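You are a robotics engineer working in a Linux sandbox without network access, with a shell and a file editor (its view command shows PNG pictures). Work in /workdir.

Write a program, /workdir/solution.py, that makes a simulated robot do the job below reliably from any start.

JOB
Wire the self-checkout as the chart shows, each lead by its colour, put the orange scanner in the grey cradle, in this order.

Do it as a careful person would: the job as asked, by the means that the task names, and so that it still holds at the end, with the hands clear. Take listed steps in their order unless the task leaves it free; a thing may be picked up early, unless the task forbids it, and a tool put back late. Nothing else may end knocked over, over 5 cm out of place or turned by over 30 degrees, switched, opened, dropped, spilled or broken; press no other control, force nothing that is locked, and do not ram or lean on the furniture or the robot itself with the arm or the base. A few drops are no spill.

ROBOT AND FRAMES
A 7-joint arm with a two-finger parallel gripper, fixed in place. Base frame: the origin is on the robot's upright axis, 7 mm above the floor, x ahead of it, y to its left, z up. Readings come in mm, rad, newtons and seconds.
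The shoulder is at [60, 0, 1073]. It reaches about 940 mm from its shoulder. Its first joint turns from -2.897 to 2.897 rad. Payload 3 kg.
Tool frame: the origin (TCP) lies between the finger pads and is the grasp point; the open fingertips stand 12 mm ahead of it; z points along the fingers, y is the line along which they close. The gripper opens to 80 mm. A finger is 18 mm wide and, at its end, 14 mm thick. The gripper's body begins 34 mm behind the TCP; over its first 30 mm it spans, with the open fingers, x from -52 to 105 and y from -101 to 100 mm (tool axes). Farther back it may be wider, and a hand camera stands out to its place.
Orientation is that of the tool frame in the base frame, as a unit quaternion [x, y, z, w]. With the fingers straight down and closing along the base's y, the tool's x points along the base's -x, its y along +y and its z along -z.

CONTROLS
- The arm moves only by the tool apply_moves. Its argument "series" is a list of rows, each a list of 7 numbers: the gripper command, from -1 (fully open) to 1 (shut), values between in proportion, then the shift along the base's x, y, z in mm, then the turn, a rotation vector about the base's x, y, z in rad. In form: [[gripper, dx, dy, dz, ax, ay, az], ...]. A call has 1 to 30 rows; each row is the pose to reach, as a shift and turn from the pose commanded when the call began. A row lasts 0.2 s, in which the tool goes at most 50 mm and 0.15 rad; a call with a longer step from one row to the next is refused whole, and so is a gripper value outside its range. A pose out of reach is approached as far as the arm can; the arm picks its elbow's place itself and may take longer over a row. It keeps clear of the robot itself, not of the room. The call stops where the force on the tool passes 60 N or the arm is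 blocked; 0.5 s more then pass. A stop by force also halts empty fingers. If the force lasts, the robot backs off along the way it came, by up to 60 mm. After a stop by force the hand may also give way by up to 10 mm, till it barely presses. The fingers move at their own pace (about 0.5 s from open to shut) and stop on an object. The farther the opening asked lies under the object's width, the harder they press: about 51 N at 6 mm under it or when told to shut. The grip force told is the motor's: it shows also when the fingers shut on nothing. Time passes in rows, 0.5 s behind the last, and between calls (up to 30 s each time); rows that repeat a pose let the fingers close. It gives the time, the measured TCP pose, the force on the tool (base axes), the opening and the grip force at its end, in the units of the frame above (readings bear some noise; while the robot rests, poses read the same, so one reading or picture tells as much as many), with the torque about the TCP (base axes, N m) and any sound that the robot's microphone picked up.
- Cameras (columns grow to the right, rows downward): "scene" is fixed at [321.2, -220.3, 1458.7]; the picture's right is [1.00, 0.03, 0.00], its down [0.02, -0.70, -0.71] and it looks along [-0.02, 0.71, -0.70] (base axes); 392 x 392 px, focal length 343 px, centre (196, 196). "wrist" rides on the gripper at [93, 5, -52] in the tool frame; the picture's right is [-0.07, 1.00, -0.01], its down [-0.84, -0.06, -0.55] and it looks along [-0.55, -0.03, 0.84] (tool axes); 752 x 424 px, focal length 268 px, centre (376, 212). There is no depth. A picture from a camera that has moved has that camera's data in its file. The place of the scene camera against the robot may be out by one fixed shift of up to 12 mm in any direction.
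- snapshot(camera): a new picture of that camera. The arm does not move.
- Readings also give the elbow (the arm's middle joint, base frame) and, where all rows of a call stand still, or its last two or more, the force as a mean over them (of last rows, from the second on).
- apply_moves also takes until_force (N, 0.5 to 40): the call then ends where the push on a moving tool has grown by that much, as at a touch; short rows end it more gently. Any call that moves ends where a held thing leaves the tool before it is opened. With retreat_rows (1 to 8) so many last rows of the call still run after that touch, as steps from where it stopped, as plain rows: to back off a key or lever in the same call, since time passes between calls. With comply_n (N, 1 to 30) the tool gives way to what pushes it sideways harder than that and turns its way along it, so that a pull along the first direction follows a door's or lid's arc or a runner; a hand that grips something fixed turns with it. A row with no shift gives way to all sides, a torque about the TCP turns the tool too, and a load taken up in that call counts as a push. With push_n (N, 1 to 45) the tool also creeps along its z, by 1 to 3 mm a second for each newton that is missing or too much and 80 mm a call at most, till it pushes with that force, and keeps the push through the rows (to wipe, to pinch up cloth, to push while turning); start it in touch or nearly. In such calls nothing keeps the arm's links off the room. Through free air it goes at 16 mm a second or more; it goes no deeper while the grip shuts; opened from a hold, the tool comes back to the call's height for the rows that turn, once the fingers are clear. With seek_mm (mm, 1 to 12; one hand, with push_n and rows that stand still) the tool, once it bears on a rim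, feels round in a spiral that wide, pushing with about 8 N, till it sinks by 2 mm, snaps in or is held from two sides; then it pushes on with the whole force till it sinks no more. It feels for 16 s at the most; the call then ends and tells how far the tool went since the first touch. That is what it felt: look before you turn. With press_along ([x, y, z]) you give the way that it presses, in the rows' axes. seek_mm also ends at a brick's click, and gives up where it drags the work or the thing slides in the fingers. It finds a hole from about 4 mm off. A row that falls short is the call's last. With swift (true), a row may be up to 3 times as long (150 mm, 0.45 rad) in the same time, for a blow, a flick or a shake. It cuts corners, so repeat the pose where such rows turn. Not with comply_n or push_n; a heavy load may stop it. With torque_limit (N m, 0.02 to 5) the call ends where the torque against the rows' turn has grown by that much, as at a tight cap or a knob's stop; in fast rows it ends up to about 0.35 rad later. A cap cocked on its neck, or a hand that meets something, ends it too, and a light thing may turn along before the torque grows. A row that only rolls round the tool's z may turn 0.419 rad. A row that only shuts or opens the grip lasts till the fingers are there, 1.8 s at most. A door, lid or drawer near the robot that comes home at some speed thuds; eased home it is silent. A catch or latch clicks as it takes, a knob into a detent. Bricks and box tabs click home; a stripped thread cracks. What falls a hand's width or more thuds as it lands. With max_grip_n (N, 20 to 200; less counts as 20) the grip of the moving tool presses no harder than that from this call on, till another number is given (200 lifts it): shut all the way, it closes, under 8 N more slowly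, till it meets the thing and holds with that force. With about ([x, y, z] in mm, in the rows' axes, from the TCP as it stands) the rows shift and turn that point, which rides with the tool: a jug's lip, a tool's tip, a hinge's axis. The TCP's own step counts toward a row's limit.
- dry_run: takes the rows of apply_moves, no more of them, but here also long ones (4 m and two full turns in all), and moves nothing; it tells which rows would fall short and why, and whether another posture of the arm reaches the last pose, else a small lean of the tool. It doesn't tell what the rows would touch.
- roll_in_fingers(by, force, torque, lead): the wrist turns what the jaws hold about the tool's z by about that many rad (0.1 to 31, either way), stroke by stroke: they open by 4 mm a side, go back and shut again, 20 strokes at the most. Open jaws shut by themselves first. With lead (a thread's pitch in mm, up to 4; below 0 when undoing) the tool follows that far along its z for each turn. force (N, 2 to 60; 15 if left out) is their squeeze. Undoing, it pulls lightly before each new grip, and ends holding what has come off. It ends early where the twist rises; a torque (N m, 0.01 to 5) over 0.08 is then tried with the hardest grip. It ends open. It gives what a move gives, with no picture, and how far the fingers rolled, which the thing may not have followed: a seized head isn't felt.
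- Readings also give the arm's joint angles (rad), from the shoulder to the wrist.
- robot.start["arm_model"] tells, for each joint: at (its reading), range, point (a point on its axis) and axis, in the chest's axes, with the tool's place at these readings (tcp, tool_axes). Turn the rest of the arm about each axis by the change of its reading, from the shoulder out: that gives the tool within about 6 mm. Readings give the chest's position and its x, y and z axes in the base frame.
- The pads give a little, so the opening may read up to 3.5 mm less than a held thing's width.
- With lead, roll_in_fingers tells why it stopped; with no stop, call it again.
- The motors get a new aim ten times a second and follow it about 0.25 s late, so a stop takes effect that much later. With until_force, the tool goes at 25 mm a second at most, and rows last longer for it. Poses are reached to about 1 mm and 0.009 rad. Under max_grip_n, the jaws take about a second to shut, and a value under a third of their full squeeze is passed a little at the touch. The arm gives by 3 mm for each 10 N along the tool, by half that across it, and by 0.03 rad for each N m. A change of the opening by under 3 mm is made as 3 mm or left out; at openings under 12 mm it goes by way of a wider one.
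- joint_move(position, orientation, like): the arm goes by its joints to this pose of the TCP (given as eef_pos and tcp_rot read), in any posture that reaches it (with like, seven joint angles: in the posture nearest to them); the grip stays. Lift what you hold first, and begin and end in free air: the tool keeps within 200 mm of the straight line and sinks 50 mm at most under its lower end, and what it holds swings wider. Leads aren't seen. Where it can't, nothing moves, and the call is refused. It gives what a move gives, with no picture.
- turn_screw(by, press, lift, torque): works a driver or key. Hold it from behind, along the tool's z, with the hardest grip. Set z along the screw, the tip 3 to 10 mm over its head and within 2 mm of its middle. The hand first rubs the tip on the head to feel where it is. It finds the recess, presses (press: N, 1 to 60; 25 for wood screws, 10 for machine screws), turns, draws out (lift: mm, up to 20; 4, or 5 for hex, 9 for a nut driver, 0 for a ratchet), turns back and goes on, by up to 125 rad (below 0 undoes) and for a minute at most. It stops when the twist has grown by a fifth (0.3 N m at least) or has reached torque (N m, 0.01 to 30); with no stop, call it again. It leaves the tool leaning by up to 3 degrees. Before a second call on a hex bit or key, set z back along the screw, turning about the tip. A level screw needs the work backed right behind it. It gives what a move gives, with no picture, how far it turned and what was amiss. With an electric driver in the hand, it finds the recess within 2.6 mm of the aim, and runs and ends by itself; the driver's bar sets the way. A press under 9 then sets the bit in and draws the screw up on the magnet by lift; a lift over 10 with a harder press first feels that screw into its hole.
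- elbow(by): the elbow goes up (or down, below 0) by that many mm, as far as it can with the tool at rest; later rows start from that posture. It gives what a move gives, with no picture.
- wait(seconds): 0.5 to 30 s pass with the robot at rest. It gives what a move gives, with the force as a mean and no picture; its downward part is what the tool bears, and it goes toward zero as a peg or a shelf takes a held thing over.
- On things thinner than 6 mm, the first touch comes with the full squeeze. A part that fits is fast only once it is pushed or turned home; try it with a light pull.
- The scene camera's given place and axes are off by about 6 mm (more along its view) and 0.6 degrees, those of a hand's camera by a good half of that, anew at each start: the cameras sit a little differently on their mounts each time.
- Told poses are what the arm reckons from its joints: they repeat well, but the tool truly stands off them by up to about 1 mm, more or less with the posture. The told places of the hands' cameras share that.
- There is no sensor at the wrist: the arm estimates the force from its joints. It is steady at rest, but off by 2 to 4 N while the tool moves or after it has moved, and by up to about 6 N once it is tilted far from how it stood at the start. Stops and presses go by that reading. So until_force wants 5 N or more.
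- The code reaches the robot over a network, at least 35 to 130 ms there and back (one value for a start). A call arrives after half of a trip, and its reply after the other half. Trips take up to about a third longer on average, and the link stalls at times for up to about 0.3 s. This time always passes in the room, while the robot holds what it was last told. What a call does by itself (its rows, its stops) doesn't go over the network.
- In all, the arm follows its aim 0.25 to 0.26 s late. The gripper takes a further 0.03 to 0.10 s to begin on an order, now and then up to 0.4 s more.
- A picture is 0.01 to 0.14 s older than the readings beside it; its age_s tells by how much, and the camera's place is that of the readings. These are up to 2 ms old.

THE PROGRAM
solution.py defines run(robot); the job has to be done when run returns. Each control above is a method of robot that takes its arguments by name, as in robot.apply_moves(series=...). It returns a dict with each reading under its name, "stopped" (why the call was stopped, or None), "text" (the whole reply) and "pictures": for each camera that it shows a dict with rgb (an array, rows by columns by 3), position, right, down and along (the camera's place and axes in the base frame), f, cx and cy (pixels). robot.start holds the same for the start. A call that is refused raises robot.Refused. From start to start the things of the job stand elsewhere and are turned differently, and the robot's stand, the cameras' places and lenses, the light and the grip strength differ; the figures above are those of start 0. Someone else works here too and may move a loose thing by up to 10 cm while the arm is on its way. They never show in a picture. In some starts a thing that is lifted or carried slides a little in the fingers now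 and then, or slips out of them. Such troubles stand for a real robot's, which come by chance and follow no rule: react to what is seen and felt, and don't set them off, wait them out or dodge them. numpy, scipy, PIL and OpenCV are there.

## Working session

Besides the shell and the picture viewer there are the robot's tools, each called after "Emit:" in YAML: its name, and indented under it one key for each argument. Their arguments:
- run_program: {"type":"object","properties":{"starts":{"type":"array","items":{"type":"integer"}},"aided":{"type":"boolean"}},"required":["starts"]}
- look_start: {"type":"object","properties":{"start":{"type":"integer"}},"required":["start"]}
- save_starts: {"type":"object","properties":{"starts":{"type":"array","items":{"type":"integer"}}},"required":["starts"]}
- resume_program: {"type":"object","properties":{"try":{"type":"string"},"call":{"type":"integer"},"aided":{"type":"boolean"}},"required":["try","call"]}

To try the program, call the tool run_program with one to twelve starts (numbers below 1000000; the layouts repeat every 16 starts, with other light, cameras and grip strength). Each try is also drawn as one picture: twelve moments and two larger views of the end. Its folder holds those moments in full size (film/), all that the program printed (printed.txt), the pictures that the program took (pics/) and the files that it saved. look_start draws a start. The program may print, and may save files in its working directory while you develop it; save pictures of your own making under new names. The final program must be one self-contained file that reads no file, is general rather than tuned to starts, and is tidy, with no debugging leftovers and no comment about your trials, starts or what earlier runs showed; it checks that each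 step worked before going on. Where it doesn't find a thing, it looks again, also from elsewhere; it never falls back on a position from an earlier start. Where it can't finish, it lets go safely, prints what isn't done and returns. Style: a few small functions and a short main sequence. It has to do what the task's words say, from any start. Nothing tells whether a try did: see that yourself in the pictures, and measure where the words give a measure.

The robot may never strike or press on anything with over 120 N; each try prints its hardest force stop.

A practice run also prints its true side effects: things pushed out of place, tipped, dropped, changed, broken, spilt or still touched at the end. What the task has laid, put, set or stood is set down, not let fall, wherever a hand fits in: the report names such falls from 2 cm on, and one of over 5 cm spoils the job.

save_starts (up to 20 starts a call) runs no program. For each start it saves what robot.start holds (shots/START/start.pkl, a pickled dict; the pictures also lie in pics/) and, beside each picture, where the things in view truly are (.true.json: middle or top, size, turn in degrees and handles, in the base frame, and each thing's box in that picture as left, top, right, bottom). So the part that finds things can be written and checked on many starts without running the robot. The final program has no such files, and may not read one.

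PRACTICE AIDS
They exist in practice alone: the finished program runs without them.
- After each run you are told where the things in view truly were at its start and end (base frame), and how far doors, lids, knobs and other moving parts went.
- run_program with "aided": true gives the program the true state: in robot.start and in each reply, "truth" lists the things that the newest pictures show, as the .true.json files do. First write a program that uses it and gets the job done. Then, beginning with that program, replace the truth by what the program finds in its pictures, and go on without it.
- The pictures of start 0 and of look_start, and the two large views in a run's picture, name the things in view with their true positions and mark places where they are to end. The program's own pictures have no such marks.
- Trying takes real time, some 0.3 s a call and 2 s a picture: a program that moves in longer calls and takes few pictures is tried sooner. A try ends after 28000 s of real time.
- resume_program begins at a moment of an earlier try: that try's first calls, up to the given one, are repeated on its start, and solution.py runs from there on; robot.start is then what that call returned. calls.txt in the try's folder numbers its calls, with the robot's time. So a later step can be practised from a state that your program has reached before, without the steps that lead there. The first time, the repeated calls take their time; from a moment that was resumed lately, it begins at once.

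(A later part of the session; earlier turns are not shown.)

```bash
def run(robot):
    robot = Logged(robot)  # DEV
    arm = Arm(robot)
    robot.arm = arm  # DEV
    bench = Bench(arm)
    arm.grip(80)
    wiring = read_chart(bench)
    for _ in range(2):
        for colour in LEADS:
            sockets = [socket for socket in wiring if wiring[socket] == colour]
            persist(bench, colour, partial(wire_step, bench, colour, sockets))
        check_plugs(bench)
        if bench.plugged == wiring:
            break
    done = persist(bench, SCANNER, partial(scanner_step, bench))
    bench.look_down(0, -270, 330)
    dev_end(bench, wiring, done)  # DEV
EOF
cat >> src/dev_log.py <<'EOF'
def dev_true(arm,colour):
    out=[]
    for t in arm.robot.truth or []:
        if t['name'] in (colour+' plug',colour+' scanner'):
            y=(t['yaw']+90)*DEG-heading(arm.frame.R[:,0]); R=turn(y*Z)
            out.append((Pose(arm.frame.inv()(t['centre'])+{'blue':-1.5,'orange':0}.get(colour,.5)*R[:,0],R),t))
    return out
def dev_truth(arm,tag,colour,pose,score):
    T=dev_true(arm,colour); s=f'  ~{tag} {colour} at {pose.p.round(1).tolist()} pitch {np.arcsin(pose.R[2,0])/DEG:.1f} score {score:.2f}'
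    if T:
        p,t=min(T,key=lambda a:norm(a[0].p-pose.p)); s+=f" true-off {pose.inv()(p.p).round(1).tolist()} dyaw {wrap(heading(p.R[:,0])-heading(pose.R[:,0]))/DEG:.0f} tilt {t['tilt']} h {t['foot_top_z'][1]-t['foot_top_z'][0]:.0f}"
    print(s)
def dev_scene(scene):
    print('  scene',*[f"{c[0]}({t.p[0]:.0f},{t.p[1]:.0f},{heading(t.R[:,0])/DEG:.0f}/{t.score*100:.0f})" for c in HUES for t in scene.things[c]])
_kept=[]
def dev_keep(arm,view,colour,expected):
    p=view.picture; _kept.append((colour,dict(rgb=p.rgb,f=p.f,cx=p.centre[0]+.5,cy=p.centre[1]+.5),p.pose.p,p.pose.R,arm.pose.p,arm.pose.R,expected.p,expected.R,np.uint8(view.masks[colour]*255),[(a.p,a.R,t) for a,t in dev_true(arm,colour)]))
def dev_end(bench,wiring,done):
    arm=bench.arm; Scene(bench); pickle.dump(_kept,open('held.pkl','wb'))
    pickle.dump((arm.frame.p,arm.frame.R,arm.camera_fix.p,arm.camera_fix.R,bench.sockets,bench.palette.table,bench.palette.hues,bench.edge),open('cal.pkl','wb'))
    for k,c in wiring.items(): dev_truth(arm,'END '+k,c,bench.seat(k),0)
    dev_truth(arm,'END cradle',SCANNER,bench.cradled(),0)
    print('RESULT',len(bench.plugged),done); builtins.print('RESULT',len(bench.plugged),done)
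EOF
sed -i 's/^from itertools import combinations, product/from collections import Counter, namedtuple\nfrom functools import cache, partial\nfrom itertools import combinations, groupby, product/' src/a_base.py
cat > mk <<'EOF'
#!/bin/bash
cd /workdir; cat src/a_base.py src/b_arm.py src/c_survey.py src/d_see.py src/e_bench.py src/f_plan.py src/g_act.py src/dev_log.py > solution.py; cp solution.py lib.py; sed -i "s/^_log=open.*/import sys; _log=sys.stdout/" lib.py; python3 -c "import lib"
EOF
chmod +x mk; ./mk; python3 --version
cat > t10.py <<'EOF'
from data import *
import types
for r in RUNS:
    P,T,S,sh=load(r); p=[q for q in P if q.tag=='over'][0]; ys=np.arange(-30,-270,-2.)
    pal=Palette(p.sample(p.rgb,plane_grid(0,X,Y,np.arange(-320,320,2.),ys))); t0=time.time(); v=View(p,pal)
    print(r[-2:],(pal.hues/DEG%360).round(),[[round(f.score*100) for f in v.find(c,-305)] for c in HUES],round(time.time()-t0,2),[round(f.score*100) for f in View(P[-1],pal).find('orange',-305)])
    b=types.SimpleNamespace(arm=types.SimpleNamespace(aimed=lambda *a:0,posture=lambda p:1,travel=lambda p:1),view=lambda:View(P[0],pal))
    try: read_chart(b)
    except Trouble as e: print(e)
EOF
python3 t10.py | sed "s/[(),']//g" | cut -c1-220
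```

```text
Python 3.13.15
32 [114. 292. 357. 226. 331.] [[90 87] [89 88] [88 87] [92 92] [92]] 0.66 [99]
CHART [printer red reader yellow port 1 red port 2 yellow port 4 green port 5 blue card terminal green router blue 93]
33 [123. 297. 359. 224. 340.] [[86 84] [87 86] [86 86] [86 74] [95]] 0.69 [99]
CHART [printer red reader yellow port 1 red port 2 yellow port 4 green port 5 blue card terminal green router blue 98]
34 [113. 294. 358. 226. 328.] [[90 67] [88 83] [88 87] [87 87] [92]] 0.64 [98]
CHART [printer red reader yellow port 1 red port 2 yellow port 4 green port 5 blue card terminal green router blue 110]
36 [113. 291. 357. 224. 333.] [[87 86] [86 85] [88 87] [88 87] [87]] 0.6 [97]
CHART [printer red reader yellow port 1 red port 2 yellow port 4 green port 5 blue card terminal green router blue 123]
38 [114. 294. 358. 222. 334.] [[84 61 53] [91 90] [90 89] [89 88] [93]] 0.65 [73]
CHART [printer red reader yellow port 1 red port 2 yellow port 4 green port 5 blue card terminal green router blue 117]
39 [113. 287. 352. 227. 322.] [[88 86] [78 78] [87 86] [89 87] [90]] 0.59 [96]
CHART [printer red reader yellow port 1 red port 2 yellow port 4 green port 5 blue card terminal green router blue 88]
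41 [110. 294. 358. 228. 336.] [[89 89] [87 87] [88 88] [91 90] [91]] 0.64 [94]
CHART [printer red reader yellow port 1 red port 2 yellow port 4 green port 5 blue card terminal green router blue 102]
42 [114. 295. 357. 225. 337.] [[88 87] [85 83] [77 74] [83 81] [86]] 0.58 [99]
CHART [printer red reader yellow port 1 red port 2 yellow port 4 green port 5 blue card terminal green router blue 82]
43 [114. 293. 358. 230. 329.] [[87 86] [86 84] [86 85] [85 85] [89]] 0.61 [72]
CHART [printer red reader yellow port 1 red port 2 yellow port 4 green port 5 blue card terminal green router blue 114]
45 [120. 283. 359. 226. 328.] [[90 89] [89 88] [88 86] [90 85] [93]] 0.6 [69 52]
CHART [printer red reader yellow port 1 red port 2 yellow port 4 green port 5 blue card terminal green router blue 114]
46 [111. 290. 351. 222. 331.] [[88 88] [89 88] [87 85] [83 82] [92]] 0.62 [94]
CHART [printer red reader yellow port 1 red port 2 yellow port 4 green port 5 blue card terminal green router blue 112]
```

Emit:
run_program:
  starts: [37,39,47,34]
  aided: true

```text
start 37: the program crashed; ended at 1232 s after 770 calls; force stops 0; side effects: sc green lead a on the floor; sc green lead b on the floor; picture: runs/012_start37/film.png
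truly, at the start (base frame, mm): red lead middle [569.0, 180.0, 742.0]; red plug middle [468.0, 289.0, 745.0], turned 24.0 degrees; red plug middle [495.0, 313.0, 745.0], turned 42.0 degrees; yellow lead middle [254.0, 651.0, 742.0]; yellow plug middle [347.0, 516.0, 745.0], turned -134.0 degrees; yellow plug middle [384.0, 586.0, 745.0], turned -126.0 degrees; green lead middle [221.0, 574.0, 742.0]; green plug middle [260.0, 423.0, 745.0], turned -169.0 degrees; green plug middle [319.0, 463.0, 745.0], turned -158.0 degrees; blue lead middle [610.0, 314.0, 742.0]; blue plug middle [491.0, 428.0, 746.0], turned 41.0 degrees; blue plug middle [536.0, 436.0, 746.0], turned 40.0 degrees; orange scanner middle [402.0, 344.0, 752.0], turned 148.0 degrees; grey cradle top [470.0, 699.0, 785.0], turned -45.0 degrees
truly, at the end (base frame, mm): red lead middle [316.0, 547.0, 752.0]; red plug middle [310.0, 745.0, 769.0], turned -45.0 degrees; red plug middle [496.0, 556.0, 769.0], turned -45.0 degrees; yellow lead middle [345.0, 508.0, 753.0]; yellow plug middle [523.0, 528.0, 769.0], turned -50.0 degrees; yellow plug middle [412.0, 642.0, 770.0], turned -46.0 degrees; blue lead middle [608.0, 249.0, 752.0]; blue plug middle [610.0, 443.0, 769.0], turned -45.0 degrees; blue plug middle [796.0, 255.0, 769.0], turned -46.0 degrees; orange scanner middle [403.0, 353.0, 752.0], turned 144.0 degrees; grey cradle top [470.0, 699.0, 785.0], turned -45.0 degrees; wiring chart middle [799.0, 701.0, 883.0], turned -44.0 degrees
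Traceback (most recent call last):
  File "solution.py", line 1019, in run
    check_plugs(bench)
    ~~~~~~~~~~~^^^^^^^
  File "solution.py", line 997, in check_plugs
    bench.look_down(x, -120, 200)
    ~~~~~~~~~~~~~~~^^^^^^^^^^^^^^
  File "solution.py", line 531, in look_down
    self.arm.travel(pose)
    ~~~~~~~~~~~~~~~^^^^^^
  File "solution.py", line 189, in travel
    raise Trouble("the arm was stopped on its way")
<run_path>.Trouble: the arm was stopped on its way

start 39: the program ran to its end; ended at 1542 s after 790 calls; force stops 0; side effects: none; picture: runs/012_start39/film.png
truly, at the start (base frame, mm): red lead middle [531.0, 265.0, 736.0]; red plug middle [379.0, 273.0, 739.0], turned 77.0 degrees; red plug middle [391.0, 326.0, 739.0], turned 77.0 degrees; yellow lead middle [321.0, 468.0, 736.0]; yellow plug middle [437.0, 404.0, 739.0], turned -105.0 degrees; yellow plug middle [477.0, 419.0, 739.0], turned -110.0 degrees; green lead middle [162.0, 600.0, 736.0]; green plug middle [280.0, 482.0, 739.0], turned -160.0 degrees; green plug middle [282.0, 581.0, 739.0], turned -138.0 degrees; blue lead middle [616.0, 245.0, 737.0]; blue plug middle [476.0, 370.0, 740.0], turned 47.0 degrees; blue plug middle [602.0, 364.0, 740.0], turned 50.0 degrees; orange scanner middle [326.0, 627.0, 746.0], turned 30.0 degrees; grey cradle top [406.0, 705.0, 779.0], turned -46.0 degrees
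truly, at the end (base frame, mm): red lead middle [252.0, 556.0, 745.0]; red plug middle [246.0, 753.0, 763.0], turned -45.0 degrees; red plug middle [430.0, 562.0, 763.0], turned -46.0 degrees; yellow lead middle [342.0, 512.0, 752.0]; yellow plug middle [457.0, 533.0, 763.0], turned -46.0 degrees; yellow plug middle [346.0, 649.0, 764.0], turned -46.0 degrees; green lead middle [448.0, 433.0, 754.0]; green plug middle [622.0, 361.0, 762.0], turned -51.0 degrees; green plug middle [511.0, 476.0, 763.0], turned -50.0 degrees; blue lead middle [577.0, 219.0, 736.0]; blue plug middle [473.0, 369.0, 740.0], turned 32.0 degrees; blue plug middle [658.0, 335.0, 740.0], turned 47.0 degrees; orange scanner middle [258.0, 551.0, 746.0], turned -56.0 degrees
RESULT 6 False

start 47: the program ran to its end; ended at 848 s after 527 calls; force stops 0; side effects: none; picture: runs/012_start47/film.png
truly, at the start (base frame, mm): red lead middle [441.0, 289.0, 752.0]; red plug middle [284.0, 354.0, 756.0], turned 54.0 degrees; red plug middle [349.0, 382.0, 756.0], turned 75.0 degrees; yellow lead middle [206.0, 643.0, 752.0]; yellow plug middle [244.0, 465.0, 756.0], turned -170.0 degrees; yellow plug middle [307.0, 579.0, 756.0], turned -175.0 degrees; green lead middle [68.0, 601.0, 752.0]; green plug middle [89.0, 493.0, 756.0], turned -82.0 degrees; green plug middle [183.0, 480.0, 756.0], turned -157.0 degrees; blue lead middle [619.0, 289.0, 752.0]; blue plug middle [462.0, 386.0, 757.0], turned 60.0 degrees; blue plug middle [566.0, 376.0, 757.0], turned 86.0 degrees; orange scanner middle [407.0, 536.0, 763.0], turned 45.0 degrees; grey cradle top [326.0, 726.0, 796.0], turned -41.0 degrees
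truly, at the end (base frame, mm): red lead middle [246.0, 563.0, 790.0]; red plug middle [163.0, 757.0, 780.0], turned -37.0 degrees; red plug middle [364.0, 584.0, 779.0], turned -37.0 degrees; yellow lead middle [394.0, 464.0, 781.0]; yellow plug middle [334.0, 617.0, 768.0], turned -30.0 degrees; yellow plug middle [394.0, 560.0, 779.0], turned -41.0 degrees; green lead middle [406.0, 421.0, 769.0]; green plug middle [454.0, 508.0, 780.0], turned -41.0 degrees; green plug middle [576.0, 403.0, 780.0], turned -41.0 degrees; blue lead middle [510.0, 310.0, 761.0]; blue plug middle [686.0, 309.0, 779.0], turned -41.0 degrees; blue plug middle [486.0, 483.0, 780.0], turned -40.0 degrees; orange scanner middle [327.0, 726.0, 809.0], turned 138.0 degrees; grey cradle top [326.0, 726.0, 796.0], turned -41.0 degrees
RESULT 7 False

start 34: the program ran to its end; ended at 1190 s after 667 calls; force stops 0; side effects: none; picture: runs/012_start34/film.png
truly, at the start (base frame, mm): red lead middle [594.0, 131.0, 743.0]; red plug middle [481.0, 135.0, 747.0], turned 103.0 degrees; red plug middle [448.0, 231.0, 747.0], turned 51.0 degrees; yellow lead middle [237.0, 549.0, 744.0]; yellow plug middle [342.0, 424.0, 747.0], turned -131.0 degrees; yellow plug middle [322.0, 462.0, 747.0], turned -99.0 degrees; green lead middle [246.0, 370.0, 744.0]; green plug middle [352.0, 243.0, 747.0], turned -165.0 degrees; green plug middle [311.0, 271.0, 747.0], turned -132.0 degrees; blue lead middle [614.0, 162.0, 745.0]; blue plug middle [518.0, 212.0, 748.0], turned 9.0 degrees; blue plug middle [508.0, 306.0, 748.0], turned 46.0 degrees; orange scanner middle [428.0, 347.0, 754.0], turned -10.0 degrees; grey cradle top [393.0, 634.0, 787.0], turned -40.0 degrees
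truly, at the end (base frame, mm): red lead middle [237.0, 486.0, 752.0]; red plug middle [229.0, 663.0, 770.0], turned -39.0 degrees; red plug middle [433.0, 495.0, 771.0], turned -40.0 degrees; yellow lead middle [296.0, 464.0, 753.0]; yellow plug middle [341.0, 571.0, 771.0], turned -40.0 degrees; yellow plug middle [464.0, 469.0, 771.0], turned -40.0 degrees; green lead middle [499.0, 336.0, 761.0]; green plug middle [526.0, 418.0, 771.0], turned -40.0 degrees; green plug middle [649.0, 316.0, 771.0], turned -40.0 degrees; blue lead middle [623.0, 249.0, 752.0]; blue plug middle [558.0, 393.0, 770.0], turned -38.0 degrees; blue plug middle [720.0, 82.0, 752.0], turned 162.0 degrees; orange scanner middle [392.0, 634.0, 800.0], turned 140.0 degrees
RESULT 7 True
```

```bash
cd /workdir; cat > sm <<'EOF'
#!/bin/bash
# compact story of a run
grep -E "^(TABLE|NEXT|HOLD|SHOVE|STAGE|PUSH|Trying|CRADLE|RESULT|SETDOWN|DRAG|Not done)|REFUSED|passed its limit" $1/log.txt | sed -E 's/Trying again: /!/; s/([0-9])\.[0-9]+ +(-?[0-9]+)\.[0-9]* +[0-9]+\. *\]/\1 \2]/; s/ +/ /g; s/\[ /[/; s/the force on the tool//' | cut -c1-${2:-110}
EOF
chmod +x sm; ./sm runs/012_start34 | head -60
```

```text
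TABLE 0.701627203464227 edge -306.0 hues [112.6 293.33 358.07 226.65 326.68]
NEXT blue [167 -180] 140 port 5 t 46.1
HOLD blue 10 -3 1.2 29.0 12 side -1 tilt 10
PUSH [-0.34 -2.17 -1.4 ] 1
!a move ended early (None)
NEXT blue [99 -112] -179 router t 88.5
HOLD blue 15 -3 4.7 29.0 0 side -1 tilt 10
!a move ended early (stopped in row 10:  changed by as much as was asked; the commanded pose now lies on the r
NEXT blue [97 -105] -179 router t 104.2
SHOVE blue 15 [8. -8.5 0. ] [ -8 -23] yaw 269 tilt 0
!the fingers came down on something
NEXT blue [97 -108] -177 router t 115.9
HOLD blue 18 -3 4.7 29.0 0 side -1 tilt 10
!a move ended early (stopped in row 10:  changed by as much as was asked; the commanded pose now lies on the r
NEXT blue [97 -101] -176 router t 132.0
SHOVE blue 14 [-8. -8.5 0. ] [-6 -24] yaw -87 tilt 0
NEXT blue [86 -122] -169 router t 146.4
HOLD blue 18 -3 4.7 29.0 0 side -1 tilt 10
!a move ended early (None)
NEXT blue [86 -125] -169 router t 162.8
HOLD blue 17 -3 4.7 29.0 0 side -1 tilt 10
!a move ended early (None)
NEXT blue [86 -128] -171 router t 178.9
SHOVE blue 2 [-8. -8.5 0. ] [3 -24] yaw -81 tilt 0
!the fingers came down on something
NEXT blue [87 -131] -171 router t 191.3
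HOLD blue 18 -3 4.7 29.0 0 side -1 tilt 10
!a move ended early (None)
NEXT blue [-63 -170] -167 router t 219.0
HOLD blue 0 -3 1.2 29.0 0 side -1 tilt 10
!a move ended early (stopped in row 6: the held thing left the tool; the commanded pose is now the measured on
NEXT blue [-57 -174] -162 router t 236.7
HOLD blue 0 -3 1.2 29.0 0 side -1 tilt 10
PUSH [0.36 -0.55 1.78] 0
PUSH [0.58 4.04 0.58] 0
PUSH [0.5 10.09 0.68] 0
!the blue plug did not snap into the router
NEXT blue [355 -25] 120 router t 290.1
SHOVE blue 62 [-8. 8.5 0. ] [94 -33] yaw -90 tilt 0
NEXT blue [387 -135] -77 router t 308.6
SHOVE blue 4 [-8. -8.5 0. ] [43. 13.28 0. ] yaw 17 tilt 0
NEXT blue [424 -119] -58 router t 328.3
SHOVE blue 6 [-8. -8.5 0. ] [24 4] yaw 29 tilt 0
NEXT yellow [-143 -110] 30 reader t 348.6
HOLD yellow 22 -8 4.7 30.0 0 side 1 tilt 28
!the fingers did not shut on the yellow thing alone
NEXT yellow [-125 -101] 33 reader t 364.5
SHOVE yellow 48 [25. -0. 0.] [-84 -53] yaw 212 tilt 0
NEXT yellow [-207 -130] -43 port 2 t 386.8
HOLD yellow 10 -3 1.2 30.0 -12 side 1 tilt 10
PUSH [0.5 1.26 -2.8 ] 1
!a move ended early (None)
NEXT yellow [-117 -147] 28 reader t 441.1
SHOVE yellow 2 [-8. 9. 0.] [12 -21] yaw 119 tilt 0
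NEXT yellow [-103 -167] 18 reader t 462.8
SHOVE yellow 2 [-8. 9. 0.] [8 -23] yaw 109 tilt 0
NEXT yellow [-92 -192] -1 reader t 483.8
SHOVE yellow 2 [-8. -9. 0.] [0 25] yaw 90 tilt 0
NEXT yellow [-86 -168] 2 reader t 503.9
SHOVE yellow 2 [-8. 9. 0.] [1 -24] yaw 93 tilt 0
```

```bash
cd /workdir && wc -l src/*.py && cat src/a_base.py src/b_arm.py
```

```text
   70 src/a_base.py
  155 src/b_arm.py
  137 src/c_survey.py
  120 src/d_see.py
   47 src/dev_log.py
  147 src/e_bench.py
  131 src/f_plan.py
  264 src/g_act.py
   21 src/x1.py
   35 src/x2.py
   21 src/x3.py
   51 src/x4.py
 1199 total
"""Wire the self-checkout as its chart shows, then put the scanner in its cradle.

Lengths are in mm, angles in rad. The "bench" frame has its origin on the table
under the computer's middle socket, x along the row of devices to the right,
y into the sockets and z up.
"""
from collections import Counter, namedtuple
from functools import cache, partial
from itertools import combinations, groupby, product

import cv2
import numpy as np
from scipy import ndimage
from scipy.optimize import least_squares
from scipy.spatial.transform import Rotation

X, Y, Z = np.eye(3)
DEG = np.pi / 180


class Trouble(Exception):
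    """A step did not work."""


# ---------------------------------------------------------------- poses

def turn(vector):
    return cv2.Rodrigues(np.asarray(vector, float))[0]


def rotvec(matrix):
    return Rotation.from_matrix(matrix).as_rotvec()


def norm(vector):
    return np.linalg.norm(vector, axis=-1)


def heading(vector):
    return np.arctan2(vector[1], vector[0])


def wrap(angle):
    return (angle + np.pi) % (2 * np.pi) - np.pi


class Pose:
    """A rigid placement; calling it carries points into the outer frame."""

    def __init__(self, p=(0, 0, 0), R=np.eye(3)):
        self.p, self.R = np.array(p, float), np.array(R, float)

    def __call__(self, points):
        return np.asarray(points) @ self.R.T + self.p

    def __matmul__(self, other):
        return Pose(self(other.p), self.R @ other.R)

    def inv(self):
        return Pose(-self.p @ self.R, self.R.T)

    def shifted(self, by):
        return Pose(self.p + by, self.R)


def hand(yaw, tilt=0.0, lean=0.0):
    """Tool axes, fingers down: the camera's side faces yaw and the fingers tilt that way."""
    return turn(yaw * Z) @ turn(lean * X) @ turn(-tilt * Y) @ np.diag([1, -1, -1])


# ---------------------------------------------------------------- the arm

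class Picture:
    """A picture of the hand camera with the camera's pose."""

    def __init__(self, data, pose):
        self.rgb, self.f, self.pose = data["rgb"], data["f"], pose
        self.centre = np.array([data["cx"], data["cy"]]) - 0.5

    def pixels(self, points, pose=None):
        seen = (pose or self.pose).inv()(points)
        return seen[..., :2] / np.maximum(seen[..., 2:], 1) * self.f + self.centre

    def on_level(self, pixels, z):
        """Where the pixels' rays meet the level plane at height z."""
        flat = (np.asarray(pixels) - self.centre) / self.f
        rays = np.concatenate([flat, np.ones_like(flat[..., :1])], -1) @ self.pose.R.T
        return self.pose.p + rays * (z - self.pose.p[2]) / rays[..., 2:]

    def sample(self, image, grid, outside=0):
        """The image's values at a 2-D grid of points in space."""
        at = self.pixels(grid).astype(np.float32)
        return cv2.remap(image, at[..., 0], at[..., 1], cv2.INTER_LINEAR, borderValue=outside)


class Arm:
    """The robot, moved and read in a frame of choice (at first its base frame)."""

    def __init__(self, robot):
        self.robot, self.reading = robot, robot.start
        self.model = {key: np.array(value) for key, value in robot.start["arm_model"].items()}
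        self.chest = Pose(robot.start["chest position"], np.transpose(robot.start["chest axes"]))
        self.frame, self.camera_fix, self.opening, self.snaps = Pose(), Pose(), 80, 0
        self.aim = self.pose
        self.mount = self.pose.inv() @ self.told_camera(robot.start["pictures"]["wrist"])

    @property
    def pose(self):
        R = Rotation.from_quat(self.reading["tcp_rot"]).as_matrix()
        return self.frame.inv() @ Pose(self.reading["eef_pos"], R)

    @property
    def force(self):
        return np.array(self.reading["force"]) @ self.frame.R

    @property
    def width(self):
        return self.reading["grip_width"]

    @property
    def shoulder(self):
        return self.frame.inv()(self.chest(self.model["point"][0]))

    def told_camera(self, data):
        axes = np.column_stack([data["right"], data["down"], data["along"]])
        return self.frame.inv() @ Pose(data["position"], turn(rotvec(axes)))

    def look(self):
        data = self.robot.snapshot(camera="wrist")["pictures"]["wrist"]
        return Picture(data, self.told_camera(data) @ self.camera_fix)

    def aimed(self, target, R, distance):
        """The tool pose with axes R whose camera looks at the target from that far."""
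        return Pose(target - R @ self.mount(distance * Z), R)

    def kinematics(self, joints):
        """The tool's pose in the chest's frame, and its Jacobian."""
        link, points, axes = Pose(), [], []
        for angle, point, axis in zip(joints - self.model["at"], self.model["point"], self.model["axis"]):
            points.append(link(point))
            axes.append(link.R @ axis)
            R = turn(angle * axis)
            link = link @ Pose(point - R @ point, R)
        tool = link @ Pose(self.model["tcp"], self.model["tool_axes"].T)
        return tool, np.vstack([np.cross(axes, tool.p - points).T, np.transpose(axes)])

    def bearing_and_roll(self, pose):
        """About how far the first joint, and the last from the middle of its range, turn for the pose."""
        goal = self.chest.inv() @ self.frame @ pose
        bearing = heading(goal.p - self.model["point"][0])
        return bearing, wrap(bearing - heading(-goal.R[:, 0]) - self.model["range"][6].mean())

    def swing(self, start, goal):
        """The turn about the vertical between two poses, the way round that the wrist can go."""
        bearing, roll = np.subtract(self.bearing_and_roll(goal), self.bearing_and_roll(start))
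        return bearing - roll

    def posture(self, pose, margin=0.12):
        """Joint angles for the pose, elbow up and clear of the joints' ends, or None."""
        goal = self.chest.inv() @ self.frame @ pose
        low, high = (self.model["range"] + [margin, -margin]).T
        low[3] = 0.6
        bearing, roll = self.bearing_and_roll(pose)
        liked = np.clip([bearing, 0.6, 0, 2.1, 0, 0.4, roll + (low[6] + high[6]) / 2], low + 0.2, high - 0.2)
        weight, ease = np.repeat([1, 200], 3), np.array([0.3, 0.1, 1, 0.1, 0.5, 0.1, 0.3])

        def misfit(joints):
            tool = self.kinematics(joints)[0]
            return weight * np.r_[tool.p - goal.p, rotvec(tool.R @ goal.R.T)]

        fit = least_squares(
            lambda q: np.r_[misfit(q), ease * (q - liked)], liked,
            lambda q: np.vstack([weight[:, None] * self.kinematics(q)[1], np.diag(ease)]),
            bounds=(low, high), max_nfev=60, ftol=1e-3)
        return fit.x if norm(misfit(fit.x)) < 0.5 else None

    def travel(self, pose):
        """Go through free air by the joints, into an easy posture."""
        joints, goal = self.posture(pose), self.frame @ pose
        if joints is None:
            raise Trouble("a pose is out of reach")
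        try:
            self.reading = self.robot.joint_move(
                position=goal.p.tolist(), like=joints.tolist(),
                orientation=Rotation.from_matrix(goal.R).as_quat().tolist())
        except self.robot.Refused as refusal:
            raise Trouble(f"a move was refused ({refusal})")
        if not self.arrived(goal):
            raise Trouble("the arm was stopped on its way")

    def arrived(self, goal):
        """Note which pose is now commanded: the goal, unless the tool ended elsewhere."""
        now = self.frame @ self.pose
        there = not self.reading["stopped"] and norm(now.p - goal.p) < 2 and norm(rotvec(now.R @ goal.R.T)) < 0.02
        self.aim = goal if there else now
        return there

    def move(self, *poses, step=40, rest=0, **options):
        """Go straight from pose to pose, by at most step a row; tells whether it ran to the end."""
        path = [self.aim]
        for pose in poses:
            last, goal = path[-1], self.frame @ pose
            shift, swing = goal.p - last.p, rotvec(goal.R @ last.R.T)
            count = int(max(norm(shift) / step, norm(swing) / 0.13)) + 1
            path += [Pose(last.p + part * shift, turn(part * swing) @ last.R) for part in np.arange(1, count + 1) / count]
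        path += path[-1:] * rest
        for first in range(1, len(path), 30):
            stretch = path[first:first + 30]
            rows = [[1 - self.opening / 40, *(pose.p - self.aim.p), *rotvec(pose.R @ self.aim.R.T)] for pose in stretch]
            self.reading = self.robot.apply_moves(series=np.array(rows).tolist(), **options)
            self.snaps += "snap" in self.reading["text"].partition("heard:")[2].partition("\n")[0]
            if not self.arrived(stretch[-1]):
                return False
        return True

    def go(self, *poses, **options):
        """A move that has to run to its end."""
        if not self.move(*poses, **options):
            raise Trouble(f"a move ended early ({self.reading['stopped']})")

    def grip(self, opening, **options):
        self.opening = opening
        self.move(self.frame.inv() @ self.aim, **options)
```

```bash
cd /workdir && cat src/c_survey.py src/d_see.py
```

```text
# ---------------------------------------------------------------- the row of devices

SOCKETS = ("printer", "reader", "port 1", "port 2", "port 3", "port 4", "port 5", "card terminal", "router")
SOCKET_SPACING = np.array([-345, -200, -80, -40, 0, 40, 80, 200, 345])  # about where to search
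SOCKET_HEIGHT, DIGIT_HEIGHT = 30, 50


def plane_grid(origin, across, down, xs, ys):
    return origin + xs[None, :, None] * across + ys[:, None, None] * down


def digit_spots(picture):
    """Pixels of small lime spots on a dark ground."""
    rgb = cv2.GaussianBlur(picture.rgb.astype(np.float32), (0, 0), 1)
    red, green, blue = cv2.split(rgb)
    lime = cv2.morphologyEx(np.minimum(green, 1.4 * red) - blue, cv2.MORPH_TOPHAT, np.ones((21, 21)))
    count, labels, stats, centres = cv2.connectedComponentsWithStats(np.uint8((lime > 16) & (green > 0.75 * red)))
    spots, usual = [], np.median(green)
    for (x, y, w, h, area), centre in zip(stats[1:], centres[1:]):
        around = green[max(y - 4, 0):y + h + 4, max(x - 4, 0):x + w + 4]
        if 4 <= area < 900 and max(w, h) < 50 and np.percentile(around, 45) < 0.62 * usual:
            spots.append(centre)
    return np.reshape(spots, (-1, 2))


def bench_from_digits(picture):
    """The bench frame, roughly, from the computer's five evenly spaced port numbers; or None."""
    eye = picture.pose.p
    spots = picture.on_level(digit_spots(picture), eye[2] - 1) - eye
    best, least = None, 0.03
    for first, last in combinations(spots, 2):
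        span = norm(last - first)
        gaps = norm(np.linspace(first, last, 5)[:, None] - spots) / span
        row, misfit = spots[gaps.argmin(1)], gaps.min(1).max()
        middle = row.mean(0) * np.ptp(SOCKET_SPACING[2:7]) / span
        if misfit < least and 100 < norm(middle) < 900:
            right = (last - first) * np.sign(np.cross(last - first, middle)[2])
            best, least = Pose(eye + middle - DIGIT_HEIGHT * Z, turn(heading(right) * Z)), misfit
    return best


def front_view(arm, x, swing, tilt, distance):
    """A picture of the devices' fronts, from the robot's side."""
    arm.travel(arm.aimed([x, 0, SOCKET_HEIGHT], hand((swing - 90) * DEG, -tilt * DEG), distance))
    return arm.look()


def find_bench(arm):
    """Look around, first where the scene camera points, till the computer is seen."""
    scene, height = arm.robot.start["pictures"]["scene"], arm.shoulder[2] - 60
    watched = scene["position"] + scene["along"] * (height - 180 - scene["position"][2]) / scene["along"][2]
    for reach in (450, 550, 380):
        for offset in (0, -20, 20, -45, 45, -80, 80):
            bearing = heading(watched - arm.shoulder) + offset * DEG
            place = (arm.shoulder + turn(bearing * Z) @ X * reach) * [1, 1, 0] + height * Z
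            try:
                arm.travel(Pose(place, hand(bearing + np.pi, -12 * DEG)))
                arm.frame = bench_from_digits(arm.look()) or Pose()
                if arm.frame.p.any():
                    closer = bench_from_digits(front_view(arm, 0, 0, 15, 270))
                    if closer:
                        arm.frame = arm.frame @ closer
                        return
            except Trouble:
                pass
            arm.frame = Pose()
    raise Trouble("the computer was not found")


def socket_pattern(tall, ground, pitch):
    """A dark slot with a bright rim on a face of that brightness."""
    x, z = np.meshgrid(np.arange(-10, 10.01, pitch), np.arange(-7.5, 7.51, pitch))
    out = np.maximum(abs(x) - 6.9, abs(z) - (4.9 if tall else 3.1))
    return cv2.GaussianBlur(np.float32(np.interp(out, [-0.5, -0.25, 0.25, 0.5], [0, 1, 1, ground])), (0, 0), 0.6 / pitch)


def spot_socket(picture, index, near, reach):
    """The pixel of the socket that lies about there, or None."""
    pitch = 0.25
    xs, zs = (np.arange(-half, half + 0.01, pitch) for half in (reach + 10, reach / 2 + 7.5))
    pixel = picture.pixels(near)
    if (abs(pixel - picture.centre) > picture.centre - 15).any() or norm(near - picture.pose.p) > 300:
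        return None
    grey = np.sqrt(picture.rgb.astype(np.float32).mean(2) + picture.rgb.min(2))
    face = cv2.GaussianBlur(picture.sample(grey, plane_grid(near, X, Z, xs, zs)), (0, 0), 1)
    tall = SOCKETS[index] in ("port 5", "router")
    match = np.max([cv2.matchTemplate(face, socket_pattern(tall, ground, pitch), cv2.TM_CCOEFF_NORMED)
                    for ground in (0, 0.15, 0.4, 1.2)], 0)
    if match.max() < 0.7:
        return None
    row, column = ndimage.center_of_mass(np.maximum(match - match.max() + 0.04, 0))
    return picture.pixels(near + (column * pitch - reach) * X + (row * pitch - reach / 2) * Z)


def adjust(sightings, expected):
    """Fit the sockets' places and the hand camera's mounting error to all sightings."""
    def unpack(values):
        return Pose(values[:3], turn(values[3:6] / 200)), expected + values[6:].reshape(-1, 3)

    def misfit(values):
        fix, sockets = unpack(values)
        errors = [picture.pixels(sockets[index], picture.pose @ fix) - pixel for picture, index, pixel in sightings]
        return np.r_[np.ravel(errors), 0.04 * values[:6], 0.01 * values[6:]]

    fit = least_squares(misfit, np.zeros(6 + expected.size), loss="soft_l1", f_scale=0.3)
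    return *unpack(fit.x), norm(fit.fun[:2 * len(sightings)].reshape(-1, 2))


def survey(arm):
    """Measure all sockets, calibrate the hand camera on them and settle the bench frame."""
    expected = np.array([[x, 0.0, SOCKET_HEIGHT] for x in SOCKET_SPACING])
    views = [(0, 0, -8, 175), (0, 50, 12, 175), (-270, 28, 18, 190), (-270, -22, 18, 190), (-110, 0, 20, 190),
             (0, 0, 27, 170), (0, -50, 12, 175), (270, -28, 18, 190), (270, 22, 18, 190), (110, 0, 20, 190)]
    sightings = []
    for change in (0, 12, -12):
        for x, swing, tilt, distance in views:
            try:
                picture = front_view(arm, x, swing + change, tilt, distance + abs(change))
            except Trouble as trouble:
                print("view", x, swing, tilt, trouble)  # DEV
                continue
            spots = [spot_socket(picture, index, near, 18) for index, near in enumerate(expected)]
            sightings += [(picture, index, spot) for index, spot in enumerate(spots) if spot is not None]
        errors = adjust(sightings, expected)[2]
        print("sight", [(s[1], round(e, 1)) for s, e in zip(sightings, errors.tolist())])  # DEV
        sightings = [sighting for sighting, error in zip(sightings, errors) if error < 1.5]
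        if np.bincount([index for _, index, _ in sightings], minlength=len(SOCKETS)).min() >= 2:
            break
    else:
        raise Trouble("not all sockets were found")
    arm.camera_fix, sockets, _ = adjust(sightings, expected)
    slope = np.polyfit(sockets[:, 0], sockets[:, 1], 1)[0]
    settled = Pose(sockets[2:7].mean(0) - SOCKET_HEIGHT * Z, turn(np.arctan(slope) * Z))
    arm.frame = arm.frame @ settled
    return settled.inv()(sockets)


# ---------------------------------------------------------------- seeing plugs and the scanner

# Things go by their colour. Each has its x along its length, a plug's toward its metal tip.
SCANNER = "orange"
LEADS = ("blue", "yellow", "red", "green")
HUES = {"blue": 110, "yellow": 293, "red": 350, "green": 232, "orange": 328}
HALF = dict(zip(HUES, np.array([(16, 8.5, 7), (16, 9, 6), (16, 9, 6), (16, 9, 6), (52, 22, 13)])))
TIP = {"blue": 13, "yellow": 9, "red": 9, "green": 9, "orange": 0}
SURE = 0.45  # the least match of a thing that is there


def lattice(xs, ys, zs):
    return np.array(list(product(xs, ys, zs)), float)


def lying(colour, place, yaw):
    return Pose([place[0], place[1], HALF[colour][2]], turn(yaw * Z))


def chroma(rgb):
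    """Hue and strength of colour as one complex number, whatever the brightness."""
    red, green, blue = np.moveaxis(np.float32(rgb), -1, 0)
    return (red - green + 1j * (blue - green)) / ((red + green + blue) / 3 + 15)


class Palette:
    """The colours of the table and the things in today's light, learnt from pixels of the table top."""

    def __init__(self, pixels):
        self.table, self.hues = np.median(pixels, (0, 1)), np.array(list(HUES.values())) * DEG
        tints = self.tints(pixels)
        tints = tints[abs(tints) > 0.45]
        for _ in range(4):
            nearest = abs(wrap(np.angle(tints)[:, None] - self.hues)).argmin(1)
            self.hues = np.angle([tints[nearest == k].sum() + np.exp(1j * hue) for k, hue in enumerate(self.hues)])

    def tints(self, rgb):
        return chroma(rgb) - chroma(self.table)

    def masks(self, rgb):
        """For each colour, how far (0 to 1) each pixel has it."""
        tints = self.tints(cv2.GaussianBlur(rgb, (0, 0), 0.8))
        off = abs(wrap(np.angle(tints) - np.float32(self.hues)[:, None, None]))
        fits = (off == off.min(0)) & (off < 40 * DEG)
        return {colour: np.float32(np.clip(abs(tints) / (0.24 if colour == "blue" else 0.38) - 0.5, 0, 1) * fit)
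                for colour, fit in zip(HUES, fits)}


def box_edges(half):
    """Points on a body's edges, with the edges' directions and the two faces that meet there."""
    edges = []
    for axis, a, b in product(range(3), (-1, 1), (-1, 1)):
        line, first, second = np.roll(np.eye(3), -axis, 0)
        for part in np.linspace(-0.7, 0.7, int(9 * half[axis] / half[0])):
            point = (part * line + a * first + b * second) * half
            if (axis, a, b) == (1, -1, 1):  # the colour ends higher in front, at the metal tip or the window
                point[2] = half[2] - 2
            edges.append((point, line, a * first, b * second))
    return np.swapaxes(edges, 0, 1)


class View:
    """A picture sorted into the things' colours."""

    def __init__(self, picture, palette):
        self.picture, self.masks = picture, palette.masks(picture.rgb)

    def shows(self, colour, points):
        return self.picture.sample(self.masks[colour], points)

    def match(self, colour, places, axes):
        """How well the thing's outline fits the picture in each of many poses (1 at best)."""
        def shown(local):
            return self.shows(colour, local @ axes.transpose(0, 2, 1) + places[:, None])

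        rounding = 7 if colour == SCANNER else 2
        points, lines, first, second = box_edges(HALF[colour] - rounding)
        rays = np.einsum("nji,nj->ni", axes, self.picture.pose.p - places)[:, None] - points
        outline = (rays * first).sum(2) * (rays * second).sum(2) < 0
        out = np.cross(lines, rays)
        out *= (np.sign((out * (first + second)).sum(2)) / norm(out))[..., None]
        steps = np.mean([shown(points + (rounding - by) * out) - shown(points + (rounding + by) * out) for by in (1, 3)], 0)
        score = (steps * outline).sum(1) / outline.sum(1)
        if colour == SCANNER:
            return score
        cable, beyond = (shown(lattice(end * np.array([19, 22, 25, 28]), [0], [0])).mean(1) for end in (-1, 1.2))
        body = shown(lattice([-10, -5, 0, 5, 10], [-3, 3], [0])).mean(1)
        return 0.75 * score + 0.25 * (cable - 0.5 * beyond) + 0.5 * (body - 1)

    def fit(self, colour, pose, spread=(3, 3, 0, 0, 0, 0.1)):
        """The best pose near the given one, and its match; spread is along and about the thing's axes."""
        noise = np.random.default_rng(0)
        for scale in 0.68 ** np.arange(8):
            change = np.vstack([np.zeros(6), noise.normal(size=(60, 6)) * spread * scale])
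            places, axes = pose(change[:, :3]), pose.R @ Rotation.from_rotvec(change[:, 3:]).as_matrix()
            scores = self.match(colour, places, axes)
            pose = Pose(places[scores.argmax()], axes[scores.argmax()])
        return pose, scores.max()

    def find(self, colour, edge):
        """The poses of that colour's things between the table's edge and the devices, the surest first."""
        half = HALF[colour]
        grid = plane_grid(half[2] * Z, X, Y, np.arange(-650, 650, half[1] / 4), np.arange(edge + 4, 0, half[1] / 4))
        cover = cv2.blur(self.shows(colour, grid), (7, 7))
        seeds = grid[::2, ::2][cover[::2, ::2] > 0.7][:400]
        if not len(seeds):
            return []
        yaws, found, kept = np.arange(0, 360, 15) * DEG, [], []
        scores = np.array([self.match(colour, seeds, np.tile(turn(yaw * Z), (len(seeds), 1, 1))) for yaw in yaws])
        while scores.max() > 0.15 and len(found) < 8:
            way, seed = np.unravel_index(scores.argmax(), scores.shape)
            found.append(self.fit(colour, lying(colour, seeds[seed], yaws[way]), [half[1] / 3] * 2 + [0, 0, 0, 0.15]))
            scores[np.ix_(abs(wrap(yaws - yaws[way])) < 0.8, norm(seeds - seeds[seed]) < 1.3 * half[1])] = 0
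        for pose, score in sorted(found, key=lambda item: -item[1]):
            if score > SURE and all((abs(other.inv()(pose.p)) > 1.6 * half).any() for other in kept):
                pose.score = score  # DEV
                kept.append(pose)
        return kept
```

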